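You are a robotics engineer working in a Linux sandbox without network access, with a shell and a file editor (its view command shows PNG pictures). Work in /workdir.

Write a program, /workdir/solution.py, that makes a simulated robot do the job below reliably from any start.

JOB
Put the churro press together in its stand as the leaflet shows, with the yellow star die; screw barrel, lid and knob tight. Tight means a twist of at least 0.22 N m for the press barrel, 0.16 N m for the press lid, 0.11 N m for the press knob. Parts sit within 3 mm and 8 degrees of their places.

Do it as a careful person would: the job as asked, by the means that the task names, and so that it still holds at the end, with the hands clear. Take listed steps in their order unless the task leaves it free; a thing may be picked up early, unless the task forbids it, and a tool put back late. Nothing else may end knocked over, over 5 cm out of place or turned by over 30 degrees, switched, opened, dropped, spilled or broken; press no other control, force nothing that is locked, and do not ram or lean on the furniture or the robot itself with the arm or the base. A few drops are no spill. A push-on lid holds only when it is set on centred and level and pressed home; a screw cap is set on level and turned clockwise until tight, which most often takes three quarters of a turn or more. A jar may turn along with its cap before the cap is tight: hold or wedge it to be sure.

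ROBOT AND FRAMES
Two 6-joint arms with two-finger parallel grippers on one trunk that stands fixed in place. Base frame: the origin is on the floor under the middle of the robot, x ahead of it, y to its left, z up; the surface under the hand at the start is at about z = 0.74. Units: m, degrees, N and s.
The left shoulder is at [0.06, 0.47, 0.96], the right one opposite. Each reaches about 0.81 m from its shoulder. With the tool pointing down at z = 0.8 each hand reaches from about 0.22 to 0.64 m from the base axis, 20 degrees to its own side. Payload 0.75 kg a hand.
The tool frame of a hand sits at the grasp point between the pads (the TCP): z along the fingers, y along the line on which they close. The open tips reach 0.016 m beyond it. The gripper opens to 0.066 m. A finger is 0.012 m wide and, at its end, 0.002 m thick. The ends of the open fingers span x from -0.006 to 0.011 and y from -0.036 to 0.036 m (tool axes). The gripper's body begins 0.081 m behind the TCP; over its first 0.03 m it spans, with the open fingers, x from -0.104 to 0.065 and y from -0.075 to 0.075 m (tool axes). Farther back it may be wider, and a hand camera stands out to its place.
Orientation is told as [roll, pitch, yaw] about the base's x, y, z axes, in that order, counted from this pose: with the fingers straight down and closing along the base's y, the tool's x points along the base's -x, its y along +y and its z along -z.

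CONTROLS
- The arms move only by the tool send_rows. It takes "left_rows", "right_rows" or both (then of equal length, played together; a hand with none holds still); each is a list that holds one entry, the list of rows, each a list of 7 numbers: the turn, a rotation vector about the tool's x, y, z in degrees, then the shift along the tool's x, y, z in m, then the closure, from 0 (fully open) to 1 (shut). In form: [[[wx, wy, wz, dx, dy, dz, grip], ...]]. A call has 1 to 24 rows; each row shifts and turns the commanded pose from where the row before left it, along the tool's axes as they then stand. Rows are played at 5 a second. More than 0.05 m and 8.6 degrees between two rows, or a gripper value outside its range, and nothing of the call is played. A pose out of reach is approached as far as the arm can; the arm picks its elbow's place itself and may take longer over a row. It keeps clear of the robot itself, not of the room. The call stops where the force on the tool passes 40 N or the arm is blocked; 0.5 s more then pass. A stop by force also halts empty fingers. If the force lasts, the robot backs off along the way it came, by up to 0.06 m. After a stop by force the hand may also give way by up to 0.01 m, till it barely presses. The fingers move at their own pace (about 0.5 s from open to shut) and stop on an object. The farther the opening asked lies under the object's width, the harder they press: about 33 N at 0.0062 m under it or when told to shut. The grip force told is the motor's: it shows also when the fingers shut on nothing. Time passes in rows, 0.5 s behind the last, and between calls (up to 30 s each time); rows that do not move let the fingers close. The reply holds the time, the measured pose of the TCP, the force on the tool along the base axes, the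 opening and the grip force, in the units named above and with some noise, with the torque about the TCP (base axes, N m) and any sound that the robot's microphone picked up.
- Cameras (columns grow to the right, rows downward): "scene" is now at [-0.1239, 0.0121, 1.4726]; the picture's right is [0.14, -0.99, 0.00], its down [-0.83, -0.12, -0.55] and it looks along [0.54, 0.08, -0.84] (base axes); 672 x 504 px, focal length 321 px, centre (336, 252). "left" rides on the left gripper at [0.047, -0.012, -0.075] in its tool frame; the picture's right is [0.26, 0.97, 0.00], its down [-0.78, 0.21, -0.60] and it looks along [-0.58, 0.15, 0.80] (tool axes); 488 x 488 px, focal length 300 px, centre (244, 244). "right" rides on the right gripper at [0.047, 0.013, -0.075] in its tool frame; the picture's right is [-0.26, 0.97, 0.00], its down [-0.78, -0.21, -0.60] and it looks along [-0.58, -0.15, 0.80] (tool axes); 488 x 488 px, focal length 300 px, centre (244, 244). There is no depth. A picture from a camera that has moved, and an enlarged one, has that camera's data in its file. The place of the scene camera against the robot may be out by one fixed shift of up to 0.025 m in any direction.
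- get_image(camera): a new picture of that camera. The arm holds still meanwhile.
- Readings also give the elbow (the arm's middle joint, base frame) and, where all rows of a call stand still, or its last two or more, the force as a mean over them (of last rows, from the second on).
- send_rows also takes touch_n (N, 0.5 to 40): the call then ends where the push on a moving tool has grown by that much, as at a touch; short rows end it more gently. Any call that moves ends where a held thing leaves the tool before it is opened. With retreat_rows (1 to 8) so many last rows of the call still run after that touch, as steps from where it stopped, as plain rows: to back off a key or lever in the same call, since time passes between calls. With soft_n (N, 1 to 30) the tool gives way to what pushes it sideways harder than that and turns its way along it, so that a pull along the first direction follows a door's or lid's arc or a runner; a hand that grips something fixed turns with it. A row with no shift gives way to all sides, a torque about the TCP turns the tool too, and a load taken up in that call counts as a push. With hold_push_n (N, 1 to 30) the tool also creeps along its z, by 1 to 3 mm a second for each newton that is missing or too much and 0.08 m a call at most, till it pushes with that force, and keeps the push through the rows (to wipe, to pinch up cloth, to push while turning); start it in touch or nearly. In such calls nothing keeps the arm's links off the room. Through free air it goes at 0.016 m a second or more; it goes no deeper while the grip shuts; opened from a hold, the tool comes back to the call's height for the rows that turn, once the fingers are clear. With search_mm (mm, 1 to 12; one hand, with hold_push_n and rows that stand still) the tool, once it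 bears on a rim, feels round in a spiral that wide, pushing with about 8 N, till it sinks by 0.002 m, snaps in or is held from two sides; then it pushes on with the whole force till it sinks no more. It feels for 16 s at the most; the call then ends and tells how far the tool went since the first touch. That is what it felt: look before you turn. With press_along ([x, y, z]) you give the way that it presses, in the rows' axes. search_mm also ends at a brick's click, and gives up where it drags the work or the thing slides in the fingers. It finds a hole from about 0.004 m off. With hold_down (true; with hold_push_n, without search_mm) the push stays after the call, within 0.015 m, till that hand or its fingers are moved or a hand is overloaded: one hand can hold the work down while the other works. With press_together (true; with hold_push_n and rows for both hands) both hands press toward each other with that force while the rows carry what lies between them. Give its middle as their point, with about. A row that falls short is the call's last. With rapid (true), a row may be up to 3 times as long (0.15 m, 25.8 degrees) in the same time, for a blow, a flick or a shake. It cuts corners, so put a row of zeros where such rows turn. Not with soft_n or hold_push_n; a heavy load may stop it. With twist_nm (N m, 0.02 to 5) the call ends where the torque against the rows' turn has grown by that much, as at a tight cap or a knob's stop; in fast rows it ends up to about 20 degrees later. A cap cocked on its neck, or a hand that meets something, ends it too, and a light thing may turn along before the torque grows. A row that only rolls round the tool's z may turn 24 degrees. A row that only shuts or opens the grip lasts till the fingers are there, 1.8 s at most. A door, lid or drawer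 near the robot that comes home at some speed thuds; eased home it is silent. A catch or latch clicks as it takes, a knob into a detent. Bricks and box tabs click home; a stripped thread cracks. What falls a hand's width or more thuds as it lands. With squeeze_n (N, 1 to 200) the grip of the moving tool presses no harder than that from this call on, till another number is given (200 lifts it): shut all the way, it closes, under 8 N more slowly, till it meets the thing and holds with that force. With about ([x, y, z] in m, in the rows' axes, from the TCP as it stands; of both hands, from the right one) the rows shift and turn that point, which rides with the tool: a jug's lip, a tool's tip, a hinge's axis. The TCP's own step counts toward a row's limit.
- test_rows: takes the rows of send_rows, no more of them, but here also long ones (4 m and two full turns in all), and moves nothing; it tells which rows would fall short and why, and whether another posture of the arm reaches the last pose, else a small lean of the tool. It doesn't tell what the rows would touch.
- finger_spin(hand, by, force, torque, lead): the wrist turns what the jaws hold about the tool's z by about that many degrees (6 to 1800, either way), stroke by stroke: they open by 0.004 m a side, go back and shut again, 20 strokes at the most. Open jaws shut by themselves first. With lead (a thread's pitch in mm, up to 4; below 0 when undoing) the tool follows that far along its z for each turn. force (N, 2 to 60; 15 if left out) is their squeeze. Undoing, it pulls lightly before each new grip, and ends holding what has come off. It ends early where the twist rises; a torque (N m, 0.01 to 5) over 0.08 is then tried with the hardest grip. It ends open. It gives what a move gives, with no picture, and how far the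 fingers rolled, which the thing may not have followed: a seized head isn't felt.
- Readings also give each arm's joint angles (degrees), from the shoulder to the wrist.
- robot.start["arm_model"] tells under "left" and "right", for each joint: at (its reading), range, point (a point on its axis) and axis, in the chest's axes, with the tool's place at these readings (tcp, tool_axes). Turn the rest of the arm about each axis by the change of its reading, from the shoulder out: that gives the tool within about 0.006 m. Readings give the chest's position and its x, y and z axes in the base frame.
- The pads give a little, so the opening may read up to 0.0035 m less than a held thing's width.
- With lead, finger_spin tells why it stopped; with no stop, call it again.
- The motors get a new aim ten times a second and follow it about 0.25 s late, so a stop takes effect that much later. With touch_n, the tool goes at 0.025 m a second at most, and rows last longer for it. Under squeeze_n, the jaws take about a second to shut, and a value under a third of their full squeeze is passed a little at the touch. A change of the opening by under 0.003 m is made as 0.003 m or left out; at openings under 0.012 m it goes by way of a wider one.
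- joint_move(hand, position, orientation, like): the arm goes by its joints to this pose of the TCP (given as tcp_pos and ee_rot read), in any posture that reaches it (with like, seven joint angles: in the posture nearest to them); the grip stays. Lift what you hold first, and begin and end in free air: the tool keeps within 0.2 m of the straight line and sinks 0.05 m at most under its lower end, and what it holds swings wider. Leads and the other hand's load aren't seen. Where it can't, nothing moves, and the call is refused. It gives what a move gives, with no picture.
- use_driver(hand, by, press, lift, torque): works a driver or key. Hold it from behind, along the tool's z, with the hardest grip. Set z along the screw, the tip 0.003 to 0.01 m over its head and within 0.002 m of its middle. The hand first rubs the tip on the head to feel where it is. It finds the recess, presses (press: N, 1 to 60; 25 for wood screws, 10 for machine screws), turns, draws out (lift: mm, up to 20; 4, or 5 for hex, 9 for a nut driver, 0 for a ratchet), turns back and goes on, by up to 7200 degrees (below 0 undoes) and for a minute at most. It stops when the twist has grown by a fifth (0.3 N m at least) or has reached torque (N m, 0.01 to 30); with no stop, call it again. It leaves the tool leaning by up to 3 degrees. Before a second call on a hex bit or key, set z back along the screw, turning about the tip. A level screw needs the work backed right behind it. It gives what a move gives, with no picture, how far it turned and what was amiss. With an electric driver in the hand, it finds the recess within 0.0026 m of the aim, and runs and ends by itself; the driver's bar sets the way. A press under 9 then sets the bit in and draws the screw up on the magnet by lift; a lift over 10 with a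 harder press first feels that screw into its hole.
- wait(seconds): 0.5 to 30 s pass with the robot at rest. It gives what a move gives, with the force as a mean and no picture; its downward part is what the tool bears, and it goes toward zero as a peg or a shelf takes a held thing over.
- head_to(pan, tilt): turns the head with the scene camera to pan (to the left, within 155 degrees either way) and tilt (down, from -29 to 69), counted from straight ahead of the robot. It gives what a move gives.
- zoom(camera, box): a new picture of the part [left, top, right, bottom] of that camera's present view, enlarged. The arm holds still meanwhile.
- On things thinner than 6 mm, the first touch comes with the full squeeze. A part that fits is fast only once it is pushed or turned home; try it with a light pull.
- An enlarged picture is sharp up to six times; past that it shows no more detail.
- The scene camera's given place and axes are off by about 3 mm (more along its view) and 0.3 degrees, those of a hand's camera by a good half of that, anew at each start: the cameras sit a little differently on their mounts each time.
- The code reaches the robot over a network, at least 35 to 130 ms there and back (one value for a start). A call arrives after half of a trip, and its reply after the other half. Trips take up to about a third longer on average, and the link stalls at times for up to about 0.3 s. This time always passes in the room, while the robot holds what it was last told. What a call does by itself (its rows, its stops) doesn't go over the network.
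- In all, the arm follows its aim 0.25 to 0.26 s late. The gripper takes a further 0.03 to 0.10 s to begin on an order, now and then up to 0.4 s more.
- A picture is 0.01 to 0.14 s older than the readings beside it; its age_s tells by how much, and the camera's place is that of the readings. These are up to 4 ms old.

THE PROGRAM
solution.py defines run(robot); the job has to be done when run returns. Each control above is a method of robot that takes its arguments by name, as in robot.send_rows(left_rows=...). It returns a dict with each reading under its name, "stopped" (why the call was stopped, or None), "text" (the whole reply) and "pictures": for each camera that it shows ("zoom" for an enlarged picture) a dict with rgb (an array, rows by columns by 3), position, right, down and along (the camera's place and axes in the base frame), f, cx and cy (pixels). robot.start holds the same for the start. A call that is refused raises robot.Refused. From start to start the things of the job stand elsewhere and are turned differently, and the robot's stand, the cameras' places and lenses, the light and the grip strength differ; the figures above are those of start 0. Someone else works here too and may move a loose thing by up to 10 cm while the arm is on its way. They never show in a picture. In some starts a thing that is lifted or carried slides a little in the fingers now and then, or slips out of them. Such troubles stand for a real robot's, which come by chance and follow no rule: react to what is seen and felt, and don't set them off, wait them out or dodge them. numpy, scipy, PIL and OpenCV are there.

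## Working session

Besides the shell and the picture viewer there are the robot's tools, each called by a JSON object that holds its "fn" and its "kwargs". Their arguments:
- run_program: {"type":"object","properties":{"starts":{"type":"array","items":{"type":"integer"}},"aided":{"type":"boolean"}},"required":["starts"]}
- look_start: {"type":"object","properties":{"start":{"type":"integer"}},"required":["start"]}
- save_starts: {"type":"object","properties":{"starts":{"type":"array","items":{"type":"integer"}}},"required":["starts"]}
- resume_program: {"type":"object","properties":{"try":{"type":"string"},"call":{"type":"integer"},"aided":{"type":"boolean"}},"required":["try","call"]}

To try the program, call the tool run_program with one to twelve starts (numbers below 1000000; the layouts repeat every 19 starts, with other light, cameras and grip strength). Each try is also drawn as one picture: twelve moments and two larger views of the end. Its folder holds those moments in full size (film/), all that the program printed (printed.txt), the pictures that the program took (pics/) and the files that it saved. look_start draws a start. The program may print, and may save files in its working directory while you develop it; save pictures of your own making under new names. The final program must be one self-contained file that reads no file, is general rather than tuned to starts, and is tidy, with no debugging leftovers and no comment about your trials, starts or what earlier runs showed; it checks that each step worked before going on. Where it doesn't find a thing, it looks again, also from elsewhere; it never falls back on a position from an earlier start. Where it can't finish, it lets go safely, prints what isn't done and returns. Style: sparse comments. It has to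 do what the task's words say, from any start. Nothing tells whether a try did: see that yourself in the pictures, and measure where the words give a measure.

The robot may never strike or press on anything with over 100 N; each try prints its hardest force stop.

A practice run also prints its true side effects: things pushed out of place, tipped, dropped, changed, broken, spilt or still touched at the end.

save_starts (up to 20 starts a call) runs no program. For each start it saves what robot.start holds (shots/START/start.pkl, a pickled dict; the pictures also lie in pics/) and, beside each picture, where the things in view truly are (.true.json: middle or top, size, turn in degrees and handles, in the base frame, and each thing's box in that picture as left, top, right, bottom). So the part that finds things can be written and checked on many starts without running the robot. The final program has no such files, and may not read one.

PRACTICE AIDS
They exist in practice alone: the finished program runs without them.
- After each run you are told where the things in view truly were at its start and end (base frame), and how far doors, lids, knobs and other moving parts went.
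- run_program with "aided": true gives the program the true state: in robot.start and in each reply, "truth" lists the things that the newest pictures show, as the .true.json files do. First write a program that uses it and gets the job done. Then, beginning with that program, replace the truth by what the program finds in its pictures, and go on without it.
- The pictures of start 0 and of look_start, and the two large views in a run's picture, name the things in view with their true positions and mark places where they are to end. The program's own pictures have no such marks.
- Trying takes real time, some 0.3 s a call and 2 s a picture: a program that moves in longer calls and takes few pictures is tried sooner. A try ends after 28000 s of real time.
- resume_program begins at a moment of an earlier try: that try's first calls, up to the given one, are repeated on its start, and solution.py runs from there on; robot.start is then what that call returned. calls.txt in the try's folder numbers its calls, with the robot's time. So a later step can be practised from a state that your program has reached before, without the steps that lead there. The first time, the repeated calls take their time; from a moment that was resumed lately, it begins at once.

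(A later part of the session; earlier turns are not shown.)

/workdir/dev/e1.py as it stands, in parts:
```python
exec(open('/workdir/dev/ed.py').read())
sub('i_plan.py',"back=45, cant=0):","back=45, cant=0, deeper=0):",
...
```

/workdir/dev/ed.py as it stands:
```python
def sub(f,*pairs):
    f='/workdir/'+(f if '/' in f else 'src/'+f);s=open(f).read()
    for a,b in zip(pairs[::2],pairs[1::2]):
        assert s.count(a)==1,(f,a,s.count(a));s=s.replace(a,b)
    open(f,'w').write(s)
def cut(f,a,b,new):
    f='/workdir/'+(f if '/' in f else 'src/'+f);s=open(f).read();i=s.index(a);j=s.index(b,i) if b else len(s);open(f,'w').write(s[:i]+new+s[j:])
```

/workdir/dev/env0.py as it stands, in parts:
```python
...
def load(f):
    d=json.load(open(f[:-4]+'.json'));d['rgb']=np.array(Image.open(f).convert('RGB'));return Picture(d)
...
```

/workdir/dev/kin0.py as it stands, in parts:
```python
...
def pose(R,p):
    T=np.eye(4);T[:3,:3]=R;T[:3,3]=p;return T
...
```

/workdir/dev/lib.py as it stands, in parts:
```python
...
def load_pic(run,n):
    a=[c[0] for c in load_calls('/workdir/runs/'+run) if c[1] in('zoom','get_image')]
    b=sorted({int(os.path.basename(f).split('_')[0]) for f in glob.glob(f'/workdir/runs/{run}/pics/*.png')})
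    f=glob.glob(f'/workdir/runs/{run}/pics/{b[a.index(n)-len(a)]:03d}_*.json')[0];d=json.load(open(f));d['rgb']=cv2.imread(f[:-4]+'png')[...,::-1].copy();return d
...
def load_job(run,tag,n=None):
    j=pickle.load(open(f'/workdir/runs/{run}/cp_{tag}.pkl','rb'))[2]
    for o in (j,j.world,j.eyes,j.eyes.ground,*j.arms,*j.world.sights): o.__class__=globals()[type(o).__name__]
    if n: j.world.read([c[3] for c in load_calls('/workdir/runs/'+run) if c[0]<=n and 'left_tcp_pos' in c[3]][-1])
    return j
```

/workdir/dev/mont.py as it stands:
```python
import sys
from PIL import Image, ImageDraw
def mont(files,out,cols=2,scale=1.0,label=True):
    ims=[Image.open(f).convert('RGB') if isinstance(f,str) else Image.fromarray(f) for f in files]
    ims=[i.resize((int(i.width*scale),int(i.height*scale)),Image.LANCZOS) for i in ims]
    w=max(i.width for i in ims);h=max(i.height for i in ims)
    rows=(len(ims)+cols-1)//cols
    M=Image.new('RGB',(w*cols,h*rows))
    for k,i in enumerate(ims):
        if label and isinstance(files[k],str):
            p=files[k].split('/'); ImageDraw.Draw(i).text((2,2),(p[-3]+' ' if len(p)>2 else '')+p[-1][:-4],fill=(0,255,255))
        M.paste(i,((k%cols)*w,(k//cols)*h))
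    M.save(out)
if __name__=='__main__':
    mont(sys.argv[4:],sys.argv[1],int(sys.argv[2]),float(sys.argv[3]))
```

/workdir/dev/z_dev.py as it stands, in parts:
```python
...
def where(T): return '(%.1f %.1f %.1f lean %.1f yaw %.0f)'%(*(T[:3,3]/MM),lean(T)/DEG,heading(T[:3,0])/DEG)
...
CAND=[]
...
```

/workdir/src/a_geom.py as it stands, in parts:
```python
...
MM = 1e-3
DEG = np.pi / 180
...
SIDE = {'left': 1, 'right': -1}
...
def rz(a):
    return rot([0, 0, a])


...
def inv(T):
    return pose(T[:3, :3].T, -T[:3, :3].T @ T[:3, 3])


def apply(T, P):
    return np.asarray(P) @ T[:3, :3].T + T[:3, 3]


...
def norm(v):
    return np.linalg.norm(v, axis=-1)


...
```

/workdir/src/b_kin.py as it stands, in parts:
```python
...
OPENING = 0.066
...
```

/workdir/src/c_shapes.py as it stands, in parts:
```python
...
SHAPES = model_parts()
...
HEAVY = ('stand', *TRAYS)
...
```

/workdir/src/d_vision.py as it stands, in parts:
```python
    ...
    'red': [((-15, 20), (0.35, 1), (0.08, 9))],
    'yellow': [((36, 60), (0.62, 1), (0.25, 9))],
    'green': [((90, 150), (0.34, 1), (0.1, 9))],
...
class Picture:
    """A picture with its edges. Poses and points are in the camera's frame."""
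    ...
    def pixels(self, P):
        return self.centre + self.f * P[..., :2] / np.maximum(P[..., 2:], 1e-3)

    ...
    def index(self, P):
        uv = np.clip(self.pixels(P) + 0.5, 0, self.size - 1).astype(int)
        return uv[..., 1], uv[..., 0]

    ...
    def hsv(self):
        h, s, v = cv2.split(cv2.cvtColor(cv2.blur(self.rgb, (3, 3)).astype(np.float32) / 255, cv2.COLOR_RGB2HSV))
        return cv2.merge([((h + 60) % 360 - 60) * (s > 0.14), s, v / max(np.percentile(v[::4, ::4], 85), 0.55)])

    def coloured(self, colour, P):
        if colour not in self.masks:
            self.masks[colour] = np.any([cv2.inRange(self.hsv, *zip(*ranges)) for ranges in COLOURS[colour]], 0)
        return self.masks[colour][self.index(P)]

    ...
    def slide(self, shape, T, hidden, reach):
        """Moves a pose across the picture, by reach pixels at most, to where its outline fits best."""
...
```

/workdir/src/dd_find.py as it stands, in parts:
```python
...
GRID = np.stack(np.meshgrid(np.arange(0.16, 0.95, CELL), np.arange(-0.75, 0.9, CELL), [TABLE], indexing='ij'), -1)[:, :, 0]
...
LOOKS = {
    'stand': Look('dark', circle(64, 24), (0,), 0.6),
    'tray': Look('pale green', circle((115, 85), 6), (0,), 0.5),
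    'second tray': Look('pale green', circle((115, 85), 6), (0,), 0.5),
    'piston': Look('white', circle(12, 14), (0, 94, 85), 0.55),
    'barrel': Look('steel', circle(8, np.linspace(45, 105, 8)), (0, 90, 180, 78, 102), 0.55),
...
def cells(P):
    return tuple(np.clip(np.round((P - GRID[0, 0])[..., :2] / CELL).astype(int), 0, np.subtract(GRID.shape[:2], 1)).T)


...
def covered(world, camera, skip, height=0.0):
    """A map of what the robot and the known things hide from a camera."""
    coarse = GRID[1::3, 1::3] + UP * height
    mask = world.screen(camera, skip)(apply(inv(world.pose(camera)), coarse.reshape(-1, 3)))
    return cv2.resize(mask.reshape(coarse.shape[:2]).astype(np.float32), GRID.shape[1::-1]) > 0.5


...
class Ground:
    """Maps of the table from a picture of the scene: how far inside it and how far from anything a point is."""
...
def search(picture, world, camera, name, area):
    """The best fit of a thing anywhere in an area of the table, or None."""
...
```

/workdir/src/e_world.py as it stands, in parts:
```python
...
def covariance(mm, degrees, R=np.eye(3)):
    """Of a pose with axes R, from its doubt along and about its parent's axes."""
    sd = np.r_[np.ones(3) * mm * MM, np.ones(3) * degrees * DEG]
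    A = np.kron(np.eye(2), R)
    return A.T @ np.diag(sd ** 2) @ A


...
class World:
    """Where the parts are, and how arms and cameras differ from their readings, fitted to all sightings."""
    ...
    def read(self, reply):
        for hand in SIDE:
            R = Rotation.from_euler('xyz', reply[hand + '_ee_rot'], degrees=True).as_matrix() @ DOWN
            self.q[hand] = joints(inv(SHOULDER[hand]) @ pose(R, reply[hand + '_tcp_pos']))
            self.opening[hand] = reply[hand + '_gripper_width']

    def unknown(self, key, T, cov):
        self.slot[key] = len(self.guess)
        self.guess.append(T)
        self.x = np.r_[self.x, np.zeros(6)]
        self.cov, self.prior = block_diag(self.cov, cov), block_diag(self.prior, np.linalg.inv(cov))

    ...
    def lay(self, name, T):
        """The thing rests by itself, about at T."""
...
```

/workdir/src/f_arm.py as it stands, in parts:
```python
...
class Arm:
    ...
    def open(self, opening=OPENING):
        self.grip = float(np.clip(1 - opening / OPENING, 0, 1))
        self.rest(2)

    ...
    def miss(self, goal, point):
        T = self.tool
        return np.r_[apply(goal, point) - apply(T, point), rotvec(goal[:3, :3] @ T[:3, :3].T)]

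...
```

View /workdir/v/a.png

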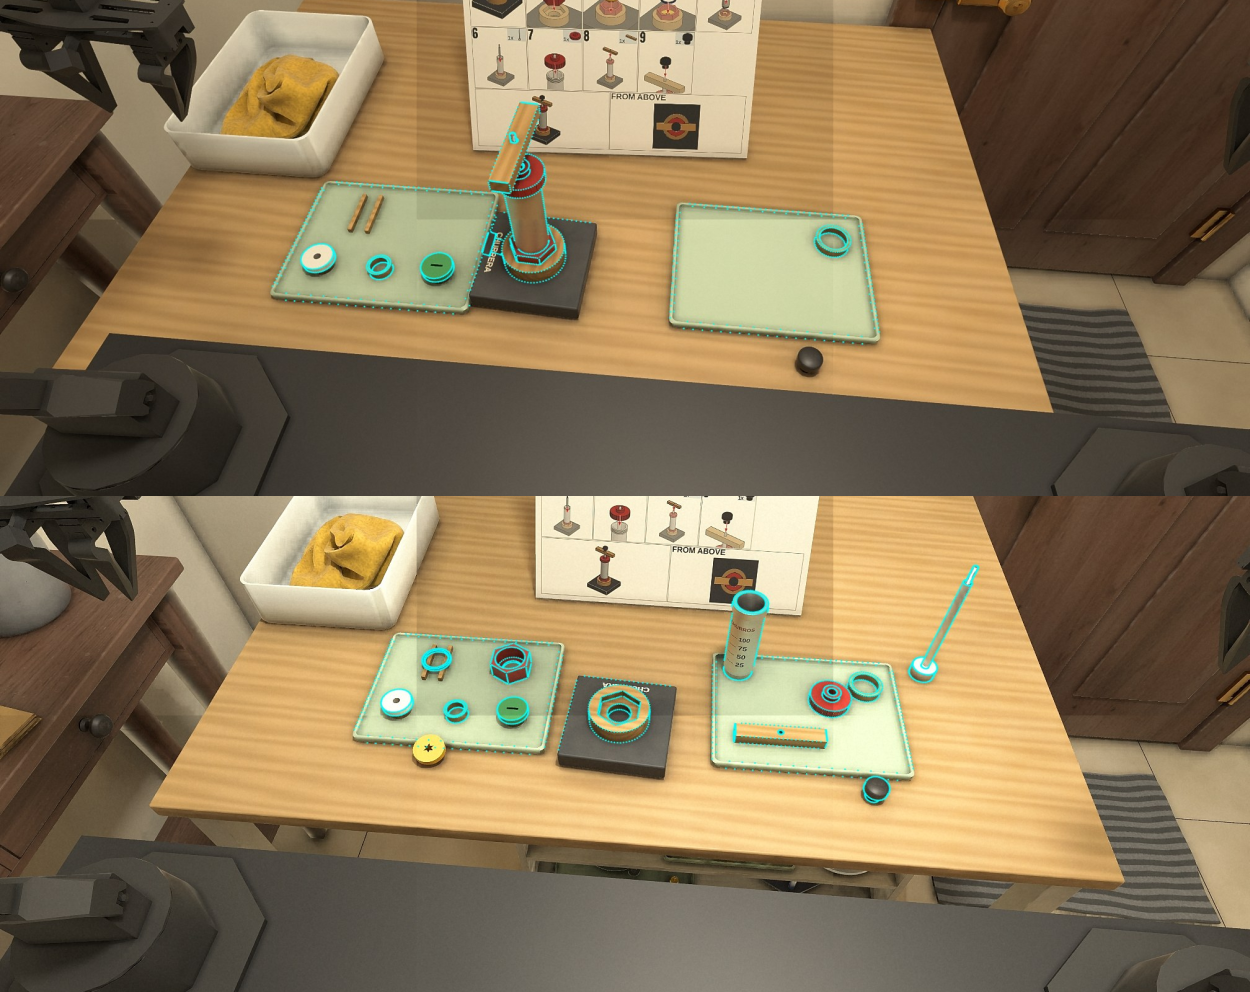

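```bash
cd /workdir && export OPENBLAS_NUM_THREADS=1 && cat dev/z_dev.py | head -90; ls runs | grep -c 015_; ls runs/015_start*/cp_mosaic.pkl | wc -l; ls -d runs/*/pics | wc -l
```

```text
# ---- development aids
import os, pickle, json, time, sys, traceback
np.set_printoptions(precision=2, suppress=True, linewidth=200)
cv2.setNumThreads(1)
NAMES={'stand':'press stand','ring':'nozzle ring','die':'star die','seal':'sealing ring','barrel':'press barrel','piston':'press piston','lid':'press lid','bar':'handle bar','knob':'press knob'}
class DEV: n=0; clock=0; truth={}; log=None; shots=0; drop=0
def note(*a):
    if DEV.log is None: DEV.log=open('log.txt','a')
    print('%4d %5.0f'%(DEV.n,DEV.clock),*a,file=DEV.log,flush=True)
def show(d): return '['+' '.join('%5.2f'%v for v in np.r_[d[:3]/MM,d[3:]/DEG])+']'
def where(T): return '(%.1f %.1f %.1f lean %.1f yaw %.0f)'%(*(T[:3,3]/MM),lean(T)/DEG,heading(T[:3,0])/DEG)
def extra_text(r):
    return ' | '.join(l for l in r['text'].split('\n') if not l.startswith(('clock','left_','right_','chest','head pan')))
def overlay(picture,name,T,hidden,img=None,col=(0,255,255)):
    if img is None: img=picture.rgb.copy()
    for p in picture.outline(SHAPES[name],T,hidden)[1]: cv2.circle(img,tuple(np.round(p*16).astype(int).tolist()),12,col,-1,cv2.LINE_AA,4)
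    return img
def save_img(tag,img):
    os.makedirs('fit',exist_ok=True);cv2.imwrite('fit/%04d_%s.jpg'%(DEV.n,tag),img[...,::-1],[1,88])
def note_fit(world,picture,camera,name,T,fit,hidden):
    C=world.pose(camera);A,B=C@T,C@fit.T
    d=np.r_[B[:3,3]-A[:3,3],rotvec(B[:3,:3]@A[:3,:3].T)]
    note('  see %-6s %-5s score %.2f share %.2f chi %5.1f'%(name,camera,fit.score,fit.share,world.surprise(camera,name,fit)),show(d),where(B))
    if fit.score<0.66 and name not in ROUGH and DEV.log is not sys.stdout: fake_module();pickle.dump((world,camera,name),open('bad_%04d.pkl'%DEV.n,'wb'))
    save_img(camera+'_'+name,overlay(picture,name,fit.T,hidden))
class Spy:
    def __init__(s,robot): s._r=robot;s.start=robot.start;s.Refused=robot.Refused;s.see(robot.start)
    def see(s,r):
        DEV.clock=r.get('clock',DEV.clock)
        for t in r.get('truth',[]) or []: DEV.truth[t['name']]=dict(t,n=DEV.n)
    def __getattr__(s,name):
        if name.startswith('_'): raise AttributeError(name)
        def f(**k):
            DEV.n+=1
            if name=='send_rows' and DEV.drop:
                key=[a for a in k if a.endswith('_rows')][0];rows=[list(x) for x in k[key][0]];m=max(2,int(len(rows)*DEV.drop));DEV.drop=0
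                rows=rows[:m];rows[-1][6]=rows[-2][6]=DEV.gape;s._r.send_rows(**{key:[rows]});DEV.n+=1
                r=dict(s._r.send_rows(**{key:[[[0,0,0,0,0,0,DEV.gape]]*2+[[0,0,0,0,0,0,1]]*5]}),stopped='DEV drop')
            else: r=getattr(s._r,name)(**k)
            s.see(r)
            pickle.dump((DEV.n,name,k,{a:b for a,b in r.items() if a not in('pictures','truth')}),open('calls.pkl','ab'))
            x=extra_text(r) if 'clock' in r else ''
            if 'ound' in x or 'heard' in x: note('SOUND',x)
            return r
        return f
    def __reduce__(s): return (int,())
def truth(name):
    t=DEV.truth.get(NAMES.get(name,name))
    return t and 'TRUE@%d %s y%d t%s'%(t['n'],t['centre'],t['yaw'],t['tilt'])
def true_pose(name):
    t=DEV.truth[NAMES.get(name,name)]
    return pose(rz(t['yaw']*DEG),[*t['centre'][:2],t['centre'][2]-t['size'][2]/2])
def start_number(): return int(os.getcwd().split('start')[-1].split('_')[0])
def truth_world(world):
    for t in json.load(open([f for f in __import__('glob').glob('/workdir/shots/%d/pics/*scene*.true.json'%(start_number()%19))][0]))['things']: DEV.truth.setdefault(t['name'],dict(t,n=0))
    for n in NAMES:
        if n=='stand': world.put(n,pose(true_pose(n)[:3,:3],[*true_pose(n)[:2,3],TABLE]),[5,5,.1],[.05,.05,2])
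        else: world.put(n,true_pose(n),5,8 if n=='die' else 1)
    for n in('nozzle tray','barrel tray'): world.fixtures[n]=(Shape().solid(rectangle(260,200),0,5.5).solid(rectangle(260,200),0,18,rectangle(250,190)),true_pose(n))
    T=true_pose('nozzle tray')
    for y in(-.08,.08): world.fixtures['die%f'%y]=(SHAPES['die'],shifted(T,[-.045,y,.009]))
    world.fixtures['platform']=(Shape().solid(rectangle(600,1400),0,105),pose(p=[-.13,0,TABLE]))
    L=Shape().solid(rectangle(200,900),0,310);L.zone=True
    world.fixtures['leaflet']=(L,pose(ry(.38),[T[0,3]+.16,T[1,3]-.28,TABLE])@pose(p=[.1,0,0]))
    L=Shape().solid(rectangle(280,280),0,85);L.zone=True
    world.fixtures['basket']=(L,pose(p=[T[0,3]+.26,T[1,3]+.245,TABLE]))
def load_calls(d):
    f=open(d+'/calls.pkl','rb');L=[]
    while 1:
        try: L.append(pickle.load(f))
        except EOFError: return L
def note_lag(a,kind,slack): pickle.dump((a.hand,kind,a.q,a.aim,slack,a.world.held(a.hand)),open('lag.pkl','ab'))
def fake_module():
    import types
    m=types.ModuleType(__name__);m.__dict__.update(globals());sys.modules[__name__]=m
def checkpoint(tag,obj):
    fake_module();pickle.dump((DEV.n,DEV.truth,obj),open('cp_%s.pkl'%tag,'wb'));note('CHECKPOINT',tag,DEV.n)
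def note_route(share,slant):
    if share<1: note('  ROUTE relaxed',share,slant)
CAND=[]
def note_candidate(name,tilt,C,fit,worth): CAND.append((worth,tilt,C@fit.T,fit))
def note_survey(world,picture):
    img=picture.rgb.copy()
    for n in world.holder: overlay(picture,n,inv(world.pose('scene'))@world.pose(n),world.screen('scene',[n]),img)
    save_img('survey',img)
def note_trouble(t): note('TROUBLE',t,'@',' > '.join('%s:%d'%(f.name,f.lineno) for f in traceback.extract_tb(t.__traceback__)[1:]))
12
12
46
```

```bash
cd /workdir && export OPENBLAS_NUM_THREADS=1 && mkdir -p dev/set && cat > dev/v4.py <<'E'
# builds a test set of first surveys
exec(open('/workdir/dev/lib.py').read())
import re
for d in sorted(sum([glob.glob('/workdir/runs/%s_*'%r) for r in sys.argv[1:]],[])):
    run=os.path.basename(d)
    n=int(os.path.basename(sorted(glob.glob(d+'/fit/*_survey.jpg'))[0])[:4])
    j=load_job(run,'prepare',n);w=j.world
    t=[load_pic(run,k) for k in range(n-5,n+1)]
    m=dict(t[0],rgb=np.vstack([np.hstack([x['rgb'] for x in t[i:i+3]]) for i in(0,3)]))
    tr={};miss=[]
    for l in open(d+'/log.txt'):
        a=re.match(r' *(\d+) +\d+ FIND (\w+) scene (.*) TRUE@\d+ (\[.*\]) y(\S+) t(\S+)',l)
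        if a and int(a[1])==n:
            tr[a[2]]=(eval(a[4]),float(a[5]),float(a[6]))
            if a[3]=='None': miss.append(a[2])
            elif norm(np.array([float(x) for x in a[3].split('(')[1].split()[:2]])*MM-tr[a[2]][0][:2])>(.09 if a[2]=='barrel' else .04): miss.append('FALSE '+a[2])
        b=re.match(r' *(\d+) +\d+ FIND (\w+ \w+|tray) scene None',l)
        if b and int(b[1])==n: miss.append(b[2])
    pickle.dump((m,tr,w.pose('scene'),w.q,{k:w.pose(k) for k in w.holder}),open('/workdir/dev/set/%s.pkl'%run,'wb'))
    if miss or len(tr)<9: print(run,int(run.split('start')[1])%19,len(tr),miss)
E
python3 dev/v4.py 036 044 047; du -sh dev/set
```

```text
036_start136 3 9 ['die holder']
036_start139 6 9 ['FALSE knob']
036_start142 9 9 ['die holder']
036_start143 10 9 ['die holder']
036_start144 11 9 ['second tray', 'piston', 'lid', 'die', 'FALSE bar', 'knob', 'piston holder']
036_start148 15 9 ['die holder']
044_start153 1 9 ['FALSE barrel']
044_start162 10 9 ['piston', 'die holder']
044_start167 15 9 ['die holder']
044_start168 16 9 ['second tray']
044_start169 17 9 ['die holder']
047_start174 3 9 ['die holder']
047_start178 7 9 ['piston']
047_start182 11 9 ['die']
047_start184 13 9 ['knob']
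047_start186 15 9 ['knob', 'die holder']
047_start189 18 9 ['die holder']
210M	dev/set
```

```bash
cd /workdir && export OPENBLAS_NUM_THREADS=1 && cat > dev/v5.py <<'E'
exec(open('/workdir/dev/lib.py').read())
from collections import defaultdict
S=defaultdict(list)
for f in sorted(glob.glob('/workdir/dev/set/*.pkl')):
    m,tr,C,q,poses=pickle.load(open(f,'rb'));P=Picture(m);s=f.split('start')[1][:-4]
    d=np.r_[poses['stand'][:2,3]-tr['stand'][0][:2],0]
    for name in LOOKS:
        T=poses.get(name)
        if name in tr and (T is None or norm((apply(T,SHAPES[name].middle)-tr[name][0]-d)[:2])>.012):
            if tr[name][2]>10 or name=='piston': continue
            T=pose(rz(tr[name][1]*DEG),tr[name][0]+d-SHAPES[name].middle)
            no=lambda Q:Q[:,2]<0
            fit=P.fit(SHAPES[name],P.slide(SHAPES[name],inv(C)@T,no,15),no,covariance(3,3));T=C@fit.T
            print(s,name,'fit %.2f'%fit.score,P.hsv[P.index(apply(inv(C)@T,LOOKS[name].points))].T.round(2).tolist())
        if T is None: continue
        Q=apply(inv(C)@T,LOOKS[name].points)
        S[name].append((*np.median(P.hsv[P.index(Q)],0),P.coloured(LOOKS[name].colour,Q).sum()))
for n,v in S.items():
    v=np.array(v);print('%-13s'%n,len(v),*[k+str(np.percentile(v[:,i],[0,10,50,90,100])) for i,k in enumerate('HSV')],'hits',np.sort(v[:,3])[:6].astype(int))
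E
python3 dev/v5.py
```

```text
137 barrel fit 0.22 [[67.31999969482422, 66.0, 66.48999786376953, 69.0, 60.0, 67.73999786376953, 65.0, 54.0], [0.23999999463558197, 0.23000000417232513, 0.23000000417232513, 0.23999999463558197, 0.27000001072883606, 0.25, 0.25, 0.28999999165534973], [0.9800000190734863, 0.9800000190734863, 0.8999999761581421, 0.9599999785423279, 0.5600000023841858, 0.6899999976158142, 0.5400000214576721, 0.5699999928474426]]
137 ring fit 0.16 [[69.0, 68.33000183105469, 60.0, 33.849998474121094, 66.66999816894531, 221.5399932861328, 63.869998931884766, 66.1500015258789], [0.25, 0.25999999046325684, 0.27000001072883606, 0.5899999737739563, 0.25999999046325684, 0.550000011920929, 0.25999999046325684, 0.25], [0.8999999761581421, 0.7900000214576721, 0.44999998807907104, 0.75, 0.7699999809265137, 0.5299999713897705, 0.6800000071525574, 0.8700000047683716]]
137 lid fit 0.08 [[68.56999969482422, 38.04999923706055, 67.31999969482422, 33.08000183105469, 67.13999938964844, 33.27000045776367, 64.5, 38.779998779296875], [0.23000000417232513, 0.47999998927116394, 0.23000000417232513, 0.6000000238418579, 0.23000000417232513, 0.5899999737739563, 0.23000000417232513, 0.4699999988079071], [1.0199999809265137, 0.9599999785423279, 1.0199999809265137, 0.9900000095367432, 1.0299999713897705, 1.0399999618530273, 0.9900000095367432, 0.9900000095367432]]
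137 die fit 0.09 [[32.40999984741211, 32.72999954223633, 32.09000015258789, 32.790000915527344, 33.40999984741211, 33.40999984741211, 33.33000183105469, 33.029998779296875], [0.5600000023841858, 0.5400000214576721, 0.550000011920929, 0.5400000214576721, 0.550000011920929, 0.5400000214576721, 0.5400000214576721, 0.5400000214576721], [0.8700000047683716, 0.9100000262260437, 0.8799999952316284, 0.8899999856948853, 0.8999999761581421, 0.9200000166893005, 0.9399999976158142, 0.9300000071525574]]
137 seal fit 0.14 [[66.0, 37.650001525878906, 66.31999969482422, 45.0, 66.1500015258789, 38.4900016784668, 39.22999954223633, 65.29000091552734], [0.25, 0.23000000417232513, 0.25999999046325684, 0.2800000011920929, 0.23999999463558197, 0.23999999463558197, 0.23999999463558197, 0.25], [0.8899999856948853, 1.2400000095367432, 0.8299999833106995, 0.7900000214576721, 0.8999999761581421, 1.2300000190734863, 1.2100000381469727, 0.7599999904632568]]
137 bar fit 0.34 [[32.20000076293945, 65.8499984741211, 66.0, 65.70999908447266, 44.52000045776367, 66.1500015258789, 67.5, 33.0], [0.5199999809265137, 0.23999999463558197, 0.2199999988079071, 0.23000000417232513, 0.4399999976158142, 0.25, 0.23999999463558197, 0.5199999809265137], [0.8899999856948853, 0.9700000286102295, 1.0, 1.0099999904632568, 0.38999998569488525, 0.8899999856948853, 0.9399999976158142, 0.8700000047683716]]
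137 knob fit 0.07 [[33.470001220703125, 34.459999084472656, 33.599998474121094, 34.470001220703125, 34.20000076293945, 34.470001220703125, 33.599998474121094, 33.2599983215332], [0.5400000214576721, 0.550000011920929, 0.5299999713897705, 0.5400000214576721, 0.5299999713897705, 0.550000011920929, 0.5299999713897705, 0.5299999713897705], [0.9900000095367432, 1.0399999618530273, 1.059999942779541, 0.9800000190734863, 1.059999942779541, 0.9599999785423279, 1.059999942779541, 0.9700000286102295]]
139 knob fit 0.92 [[0.0, 0.0, 0.0, 0.0, 0.0, 0.0, 0.0, 0.0], [0.09000000357627869, 0.05000000074505806, 0.10000000149011612, 0.07000000029802322, 0.09000000357627869, 0.05000000074505806, 0.07000000029802322, 0.05999999865889549], [0.27000001072883606, 0.44999998807907104, 0.2800000011920929, 0.3499999940395355, 0.27000001072883606, 0.44999998807907104, 0.3199999928474426, 0.30000001192092896]]
144 lid fit 0.96 [[5.489999771118164, 5.730000019073486, 5.840000152587891, 5.489999771118164, 5.699999809265137, 5.559999942779541, 6.159999847412109, 5.230000019073486], [0.7599999904632568, 0.75, 0.7699999809265137, 0.75, 0.75, 0.7200000286102295, 0.7599999904632568, 0.75], [0.8700000047683716, 0.8999999761581421, 0.8700000047683716, 0.8199999928474426, 0.9100000262260437, 0.9100000262260437, 0.8399999737739563, 0.8600000143051147]]
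144 die fit 0.95 [[51.18000030517578, 51.11000061035156, 51.18000030517578, 50.7400016784668, 51.18000030517578, 50.290000915527344, 51.560001373291016, 51.2400016784668], [0.5600000023841858, 0.550000011920929, 0.5600000023841858, 0.5600000023841858, 0.5600000023841858, 0.5600000023841858, 0.550000011920929, 0.5600000023841858], [1.059999942779541, 1.059999942779541, 1.059999942779541, 1.0700000524520874, 1.059999942779541, 1.0700000524520874, 1.0700000524520874, 1.0700000524520874]]
144 bar fit 0.96 [[38.380001068115234, 35.52000045776367, 38.31999969482422, 36.189998626708984, 36.099998474121094, 35.08000183105469, 37.2400016784668, 39.459999084472656], [0.44999998807907104, 0.5400000214576721, 0.49000000953674316, 0.5299999713897705, 0.5199999809265137, 0.5600000023841858, 0.47999998927116394, 0.46000000834465027], [1.0700000524520874, 1.0099999904632568, 1.059999942779541, 1.0299999713897705, 1.0299999713897705, 1.0099999904632568, 1.0499999523162842, 1.0499999523162842]]
144 knob fit 0.89 [[36.0, 33.33000183105469, 31.579999923706055, 33.90999984741211, 30.0, 33.0, 37.88999938964844, 32.72999954223633], [0.20000000298023224, 0.23000000417232513, 0.25, 0.1899999976158142, 0.20999999344348907, 0.2199999988079071, 0.23000000417232513, 0.17000000178813934], [0.4300000071525574, 0.3400000035762787, 0.33000001311302185, 0.5299999713897705, 0.3700000047683716, 0.38999998569488525, 0.3499999940395355, 0.5799999833106995]]
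153 barrel fit 0.84 [[48.33000183105469, 78.86000061035156, 56.25, 70.0, 45.40999984741211, 66.48999786376953, 65.13999938964844, 0.0], [0.3199999928474426, 0.23999999463558197, 0.2800000011920929, 0.25, 0.36000001430511475, 0.25999999046325684, 0.25999999046325684, 0.14000000059604645], [0.5400000214576721, 0.699999988079071, 0.550000011920929, 0.6800000071525574, 0.49000000953674316, 0.6600000262260437, 0.6499999761581421, 0.20000000298023224]]
159 ring fit 0.33 [[24.65999984741211, 18.139999389648438, 70.91000366210938, 60.0, 69.68000030517578, 3.430000066757202, 66.31999969482422, 6.889999866485596], [0.41999998688697815, 0.49000000953674316, 0.23999999463558197, 0.2199999988079071, 0.23000000417232513, 0.7400000095367432, 0.2199999988079071, 0.8100000023841858], [0.8799999952316284, 0.8700000047683716, 0.6800000071525574, 0.5199999809265137, 0.6600000262260437, 0.47999998927116394, 0.8399999737739563, 0.3799999952316284]]
159 lid fit 0.14 [[5.070000171661377, 6.119999885559082, 4.679999828338623, 31.90999984741211, 5.25, 29.709999084472656, 5.489999771118164, 6.860000133514404], [0.7699999809265137, 0.7900000214576721, 0.7699999809265137, 0.5400000214576721, 0.8799999952316284, 0.5699999928474426, 0.7799999713897705, 0.7699999809265137], [0.9200000166893005, 0.9399999976158142, 1.0, 0.8700000047683716, 0.46000000834465027, 0.9100000262260437, 0.9800000190734863, 0.9200000166893005]]
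159 die fit 0.25 [[65.0, 49.52000045776367, 32.459999084472656, 41.75, 40.59000015258789, 41.849998474121094, 67.88999938964844, 35.650001525878906], [0.2199999988079071, 0.4000000059604645, 0.6200000047683716, 0.8199999928474426, 0.4699999988079071, 0.8100000023841858, 0.23999999463558197, 0.6200000047683716], [0.5400000214576721, 0.800000011920929, 0.49000000953674316, 1.1799999475479126, 0.36000001430511475, 1.2000000476837158, 0.800000011920929, 0.5600000023841858]]
159 seal fit 0.29 [[71.66999816894531, 57.0, 52.5, 223.5500030517578, 47.060001373291016, 220.47000122070312, 70.0, 66.66999816894531], [0.2199999988079071, 0.25, 0.27000001072883606, 0.5099999904632568, 0.28999999165534973, 0.5799999833106995, 0.2199999988079071, 0.23000000417232513], [0.8100000023841858, 0.7900000214576721, 0.8899999856948853, 0.6100000143051147, 0.8600000143051147, 0.3700000047683716, 0.800000011920929, 0.7900000214576721]]
159 bar fit 0.44 [[69.33000183105469, 68.37000274658203, 68.37000274658203, 68.77999877929688, 68.18000030517578, 68.56999969482422, 69.7699966430664, 69.7699966430664], [0.2199999988079071, 0.20999999344348907, 0.20999999344348907, 0.2199999988079071, 0.20999999344348907, 0.2199999988079071, 0.20999999344348907, 0.2199999988079071], [1.0099999904632568, 1.0199999809265137, 1.0399999618530273, 0.9399999976158142, 1.0199999809265137, 0.9599999785423279, 1.0199999809265137, 1.0]]
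159 knob fit 0.27 [[70.43000030517578, 70.0, 68.56999969482422, 69.2300033569336, 70.91000366210938, 70.5, 68.37000274658203, 72.2699966430664], [0.2199999988079071, 0.20999999344348907, 0.20000000298023224, 0.20999999344348907, 0.20999999344348907, 0.2199999988079071, 0.20999999344348907, 0.2199999988079071], [1.0299999713897705, 1.0, 1.0199999809265137, 0.9200000166893005, 1.0399999618530273, 0.9200000166893005, 1.0199999809265137, 1.0]]
182 die fit 0.95 [[52.970001220703125, 52.970001220703125, 53.33000183105469, 52.970001220703125, 52.91999816894531, 53.33000183105469, 52.91999816894531, 53.290000915527344], [0.5699999928474426, 0.5699999928474426, 0.5699999928474426, 0.5699999928474426, 0.5699999928474426, 0.5600000023841858, 0.5600000023841858, 0.5600000023841858], [1.059999942779541, 1.0499999523162842, 1.0499999523162842, 1.0499999523162842, 1.0499999523162842, 1.059999942779541, 1.059999942779541, 1.0499999523162842]]
184 knob fit 0.45 [[36.0, 36.66999816894531, 37.5, 37.5, 37.5, 35.290000915527344, 35.290000915527344, 36.0], [0.20999999344348907, 0.2800000011920929, 0.23000000417232513, 0.20999999344348907, 0.2199999988079071, 0.2199999988079071, 0.25, 0.20999999344348907], [0.36000001430511475, 0.3199999928474426, 0.3499999940395355, 0.38999998569488525, 0.36000001430511475, 0.3799999952316284, 0.3400000035762787, 0.3499999940395355]]
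186 knob fit 0.82 [[35.0, 36.0, 33.33000183105469, 32.72999954223633, 30.0, 32.72999954223633, 33.33000183105469, 0.0], [0.14000000059604645, 0.17000000178813934, 0.1599999964237213, 0.15000000596046448, 0.15000000596046448, 0.17000000178813934, 0.1599999964237213, 0.11999999731779099], [0.4300000071525574, 0.30000001192092896, 0.30000001192092896, 0.3799999952316284, 0.3400000035762787, 0.3400000035762787, 0.28999999165534973, 0.5400000214576721]]
stand         36 H[ 0.    0.   34.89 41.   42.25] S[0.05 0.12 0.16 0.21 0.49] V[0.33 0.35 0.38 0.43 0.87] hits [2 5 5 5 6 6]
tray          36 H[57.54 63.24 69.58 76.12 95.46] S[0.18 0.21 0.23 0.25 0.26] V[0.81 0.84 0.88 0.96 1.02] hits [5 5 5 5 5 5]
second tray   34 H[57.27 62.61 70.54 78.12 97.5 ] S[0.17 0.2  0.23 0.24 0.25] V[0.84 0.87 0.95 1.   1.03] hits [5 5 5 5 5 6]
piston        33 H[ 0.   23.51 39.71 43.28 49.02] S[0.03 0.14 0.19 0.23 0.24] V[0.39 1.05 1.2  1.24 1.25] hits [1 2 4 5 7 7]
barrel        35 H[18.39 33.15 42.34 49.94 66.24] S[0.09 0.17 0.31 0.39 0.43] V[0.56 0.61 0.65 0.98 1.19] hits [2 4 5 6 6 6]
ring          36 H[ 6.08  6.53  7.44  8.66 66.41] S[0.26 0.71 0.74 0.76 0.79] V[0.51 0.53 0.63 0.76 0.78] hits [0 3 8 8 8 8]
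lid           36 H[ 4.59  4.9   5.62  5.88 51.64] S[0.35 0.74 0.77 0.78 0.8 ] V[0.85 0.92 0.95 0.99 1.01] hits [0 6 8 8 8 8]
die           36 H[32.91 41.11 42.48 45.45 52.97] S[0.54 0.64 0.82 0.85 0.86] V[0.68 1.07 1.17 1.23 1.25] hits [0 0 0 2 8 8]
seal          36 H[ 55.15 220.56 221.85 223.   224.15] S[0.25 0.47 0.54 0.57 0.6 ] V[0.28 0.41 0.53 0.61 0.9 ] hits [0 2 5 7 8 8]
bar           36 H[30.98 32.52 34.28 37.77 68.68] S[0.22 0.5  0.57 0.59 0.6 ] V[0.92 1.02 1.05 1.08 1.09] hits [0 3 8 8 8 8]
green die     36 H[113.56 115.47 118.93 122.68 129.63] S[0.43 0.44 0.46 0.47 0.48] V[0.64 0.7  0.75 0.77 0.8 ] hits [8 8 8 8 8 8]
white die     36 H[ 0.    0.   40.77 44.86 53.68] S[0.02 0.11 0.2  0.24 0.25] V[1.06 1.15 1.21 1.25 1.33] hits [8 8 8 8 8 8]
knob          36 H[ 0.   30.88 34.76 39.93 70.22] S[0.07 0.16 0.21 0.25 0.54] V[0.26 0.29 0.33 0.36 1.01] hits [0 0 6 6 7 7]
piston holder 35 H[32.15 33.   34.72 36.25 38.85] S[0.54 0.57 0.6  0.63 0.64] V[0.55 0.59 0.67 0.76 0.9 ] hits [8 8 8 8 8 8]
die holder    26 H[32.02 33.65 34.8  36.52 38.18] S[0.49 0.52 0.56 0.62 0.63] V[0.75 0.8  0.85 0.89 0.93] hits [5 5 5 5 6 8]
```

```bash
cd /workdir && export OPENBLAS_NUM_THREADS=1 && python3 - <<'E'
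exec(open('/workdir/dev/ed.py').read())
sub('d_vision.py',"'yellow': [((36, 60), (0.62, 1), (0.25, 9))],","'yellow': [((36, 60), (0.62, 1), (0.25, 9)), ((45, 62), (0.44, 1), (0.7, 9))],")
E
cat >> dev/lib.py <<'E'
def load_set(s,skip=None):
    m,tr,C,q,poses=pickle.load(open(glob.glob('/workdir/dev/set/*_start%s.pkl'%s)[0],'rb'))
    w=World();w.q=q;w.opening=dict.fromkeys(SIDE,OPENING);w.unknown('scene',C,covariance(1,.1))
    if skip is not None:
        for n,T in poses.items():
            if n not in skip: w.lay(n,T)
    return Picture(m),tr,w
E
cat > dev/v6.py <<'E'
exec(open('/workdir/dev/lib.py').read())
out=[]
for s,name in [(184,'knob'),(186,'knob'),(178,'piston'),(153,'barrel')]:
    P,tr,w=load_set(s,[name]);g=Ground(P,w);CAND.clear();C=w.pose('scene');p=np.array(tr[name][0])
    f=search(P,w,'scene',name,g.open)
    print(s,name,p,'open',g.open[cells(p)],'covered',covered(w,'scene',HEAVY,0.035)[cells(p)],f and f.score)
    c=[c for c in CAND if norm(apply(c[2],SHAPES[name].middle)-p)<.04]
    for x in sorted(c,key=lambda x:-x[0])[:3]: print('   %.2f %.2f %.2f'%(x[0],x[3].score,x[3].share),where(x[2]))
    print('   upright',[('%.2f'%x[0],(x[2][:2,3]/MM).round().tolist()) for x in CAND if x[1]<.1])
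    img=P.rgb.copy();u=P.pixels(apply(inv(C),p)).astype(int);r=45 if name=='knob' else 120
    img=cv2.copyMakeBorder(img,r,r,r,r,0)
    out.append(cv2.resize(img[u[1]:u[1]+2*r,u[0]:u[0]+2*r,::-1],(300,300),interpolation=cv2.INTER_CUBIC))
cv2.imwrite('v/a.png',np.hstack(out))
E
python3 dev/v6.py
```

```text
184 knob [ 0.26 -0.17  0.75] open True covered False None
   0.45 0.57 1.00 (275.7 -181.2 763.0 lean 91.1 yaw -113)
   0.45 0.45 1.00 (249.3 -171.4 746.7 lean 6.6 yaw -0)
   0.41 0.53 1.00 (268.7 -181.5 752.4 lean 59.8 yaw -126)
   upright [('0.45', [249.0, -171.0]), ('0.38', [519.0, 193.0]), ('0.46', [416.0, 200.0]), ('0.22', [465.0, 192.0]), ('0.24', [412.0, 89.0]), ('0.17', [524.0, 176.0]), ('0.28', [416.0, 87.0]), ('0.14', [228.0, -450.0])]
186 knob [ 0.28 -0.31  0.75] open True covered False 0.8239298926262811
   0.82 0.82 1.00 (277.2 -316.6 739.6 lean 1.6 yaw 0)
   upright [('0.82', [277.0, -317.0]), ('0.21', [439.0, -7.0]), ('0.36', [444.0, -67.0]), ('0.31', [282.0, -604.0]), ('0.22', [360.0, -603.0]), ('0.22', [544.0, -47.0]), ('0.19', [411.0, -220.0]), ('0.25', [527.0, 59.0])]
178 piston [ 0.22 -0.38  0.84] open True covered False 0.8957710916758492
   0.80 0.90 0.65 (211.3 -374.5 748.3 lean 1.0 yaw 0)
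   0.53 0.57 0.74 (216.4 -380.4 752.1 lean 0.2 yaw -0)
   upright [('0.80', [211.0, -375.0]), ('0.53', [216.0, -380.0]), ('0.19', [529.0, -166.0]), ('0.20', [228.0, 632.0]), ('0.20', [540.0, 219.0]), ('0.21', [431.0, -150.0]), ('0.19', [304.0, -87.0]), ('0.13', [231.0, 21.0])]
153 barrel [ 0.49 -0.1   0.81] open True covered False 0.6686419031888793
   0.58 0.58 1.00 (494.2 -102.5 749.6 lean 1.4 yaw 0)
   0.25 0.27 1.00 (488.4 -95.3 877.6 lean 179.4 yaw 38)
   0.24 0.26 0.99 (488.2 -95.3 877.9 lean 179.5 yaw 153)
   upright [('0.58', [494.0, -103.0]), ('0.27', [384.0, 24.0]), ('0.25', [629.0, -56.0]), ('0.29', [624.0, 10.0]), ('0.22', [569.0, -54.0]), ('0.29', [233.0, 246.0]), ('0.27', [384.0, -13.0]), ('0.26', [743.0, 403.0])]
```

View /workdir/v/a.png

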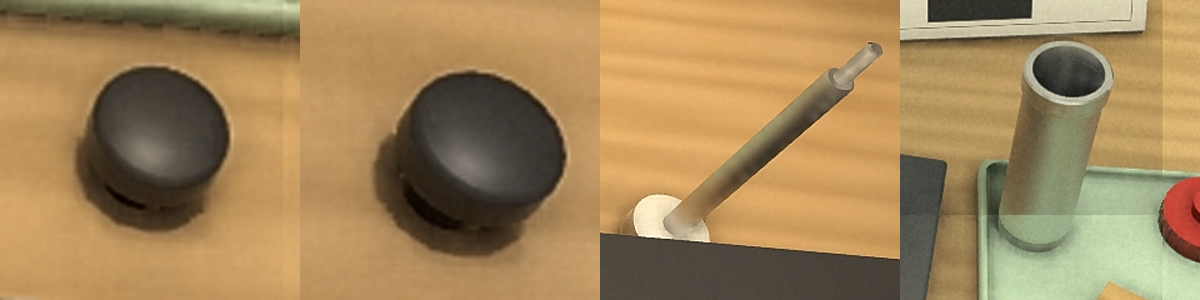

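```bash
cd /workdir && export OPENBLAS_NUM_THREADS=1 && cat > dev/v7.py <<'E'
exec(open('/workdir/dev/lib.py').read())
L=[]
for f in sorted(glob.glob('/workdir/dev/set/*.pkl')):
    s=int(f.split('start')[1][:-4]);P,tr,w=load_set(s,[]);g=Ground(P,w)
    x=[GRID[(g.inset[:,cells(np.array([0,y,0]))[1]]>0).argmax(),0,0] for y in(-.15,0,.15)]
    L.append((round(tr['seal'][0][0]*20+.3)/20,s,(np.array(x)-w.pose('stand')[0,3]+tr['stand'][0][0])/MM))
for k in sorted({l[0] for l in L}): print(k,' '.join('%d:%.0f/%.0f'%(s,x[0],x[2]) for a,s,x in L if a==k))
P,tr,w=load_set(182,[]);g=Ground(P,w)
top=P.rgb[P.index(apply(inv(w.pose('scene')),GRID))].copy();top[(g.inset>0)&(g.inset<.004)]=(255,0,0)
m=np.dstack([(g.room>0)*255]*3).astype(np.uint8)
cv2.imwrite('v/a.png',cv2.resize(np.vstack([top[:120][::-1,::-1,::-1],m[:120][::-1,::-1]]),None,fx=2.4,fy=2.4,interpolation=0))
E
python3 dev/v7.py
```

```text
0.4 140:226/230 143:212/202 157:208/191 159:195/195 162:221/224 178:221/224
0.45 136:222/222 146:221/218 174:221/225 184:210/192 185:223/223 189:223/220
0.5 133:217/221 135:225/225 137:282/282 139:221/224 141:223/223 142:219/223 148:219/222 153:221/224 154:225/229 160:221/221 161:222/222 167:222/222 168:225/222 171:217/220 173:226/226 175:222/225 177:221/225 186:221/221
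0.55 144:250/232 163:268/268 164:268/264 169:272/269 182:250/232 183:272/269
```

View /workdir/v/a.png

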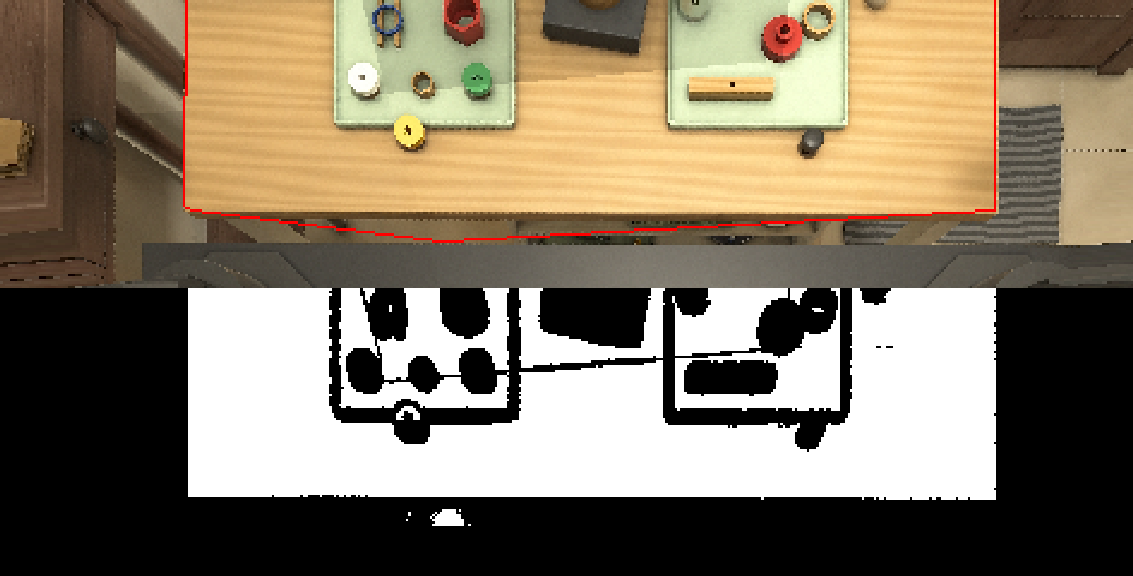

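```bash
cd /workdir && python3 - <<'E'
import glob,re,numpy as np
for d in sorted(glob.glob('runs/04[47]_*')+glob.glob('runs/036_*')):
    out=[];p=None;tgt=None
    for l in open(d+'/log.txt'):
        a=re.search(r'STAND \((\S+) (\S+) .* TRUE@\d+ \[(\S+), .* y(\S+) t(\d+)',l)
        if a:
            p=np.array([float(a[1]),float(a[2])])
            if tgt is not None: out.append('%.0f:%+.0f'%(L,(p-tgt)@u));tgt=None;last=a
        b=re.search(r'TOW .*\[ *(\S+) +(\S+) .*\] (\d+) \[',l)
        if b: m=np.array([float(b[1]),float(b[2])]);u=m/np.linalg.norm(m);L=float(b[3]);tgt=p+u*L
    if out: print(d[-3:],*out,'x',last[3],'yaw',int(last[4])%90,'t',last[5],end=' | ')
E
```

```text
133 204:+0 x 0.304 yaw 69 t 0 | 135 70:-2 120:+7 x 0.29 yaw 85 t 0 | 136 59:+1 x 0.284 yaw 86 t 0 | 137 23:+1 x 0.302 yaw 12 t 0 | 139 70:+0 166:-0 x 0.283 yaw 8 t 0 | 140 21:+2 x 0.286 yaw 14 t 0 | 141 120:-1 137:+1 x 0.281 yaw 77 t 0 | 142 93:+2 x 0.323 yaw 88 t 0 | 144 233:-1 58:+3 x 0.295 yaw 85 t 2 | 146 114:+0 x 0.37 yaw 87 t 0 | 148 120:+7 107:-1 x 0.281 yaw 10 t 0 | 153 120:-9 68:+1 x 0.287 yaw 89 t 0 | 154 70:-2 123:+4 x 0.291 yaw 85 t 0 | 159 23:+4 x 0.298 yaw 16 t 0 | 160 120:+3 119:-1 x 0.297 yaw 77 t 0 | 161 99:+2 x 0.316 yaw 88 t 0 | 163 242:-6 17:-1 x 0.338 yaw 83 t 0 | 164 110:-1 x 0.326 yaw 3 t 0 | 167 120:+6 87:-1 x 0.3 yaw 10 t 0 | 168 120:+1 124:-0 x 0.286 yaw 4 t 0 | 169 161:+3 x 0.366 yaw 0 t 0 | 171 208:+1 x 0.299 yaw 69 t 0 | 173 70:-1 121:+6 x 0.289 yaw 85 t 0 | 174 55:-0 x 0.291 yaw 87 t 0 | 175 75:+0 x 0.314 yaw 8 t 0 | 177 70:+1 157:+2 x 0.289 yaw 9 t 0 | 182 70:+3 70:-0 135:+6 x 0.3 yaw 87 t 2 | 183 109:-0 x 0.326 yaw 3 t 0 | 184 115:+4 x 0.367 yaw 87 t 0 | 185 70:-0 121:-0 x 0.287 yaw 89 t 0 | 186 120:+6 90:-0 x 0.294 yaw 10 t 0 | 189 21:+2 x 0.35 yaw 69 t 0 | 
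```

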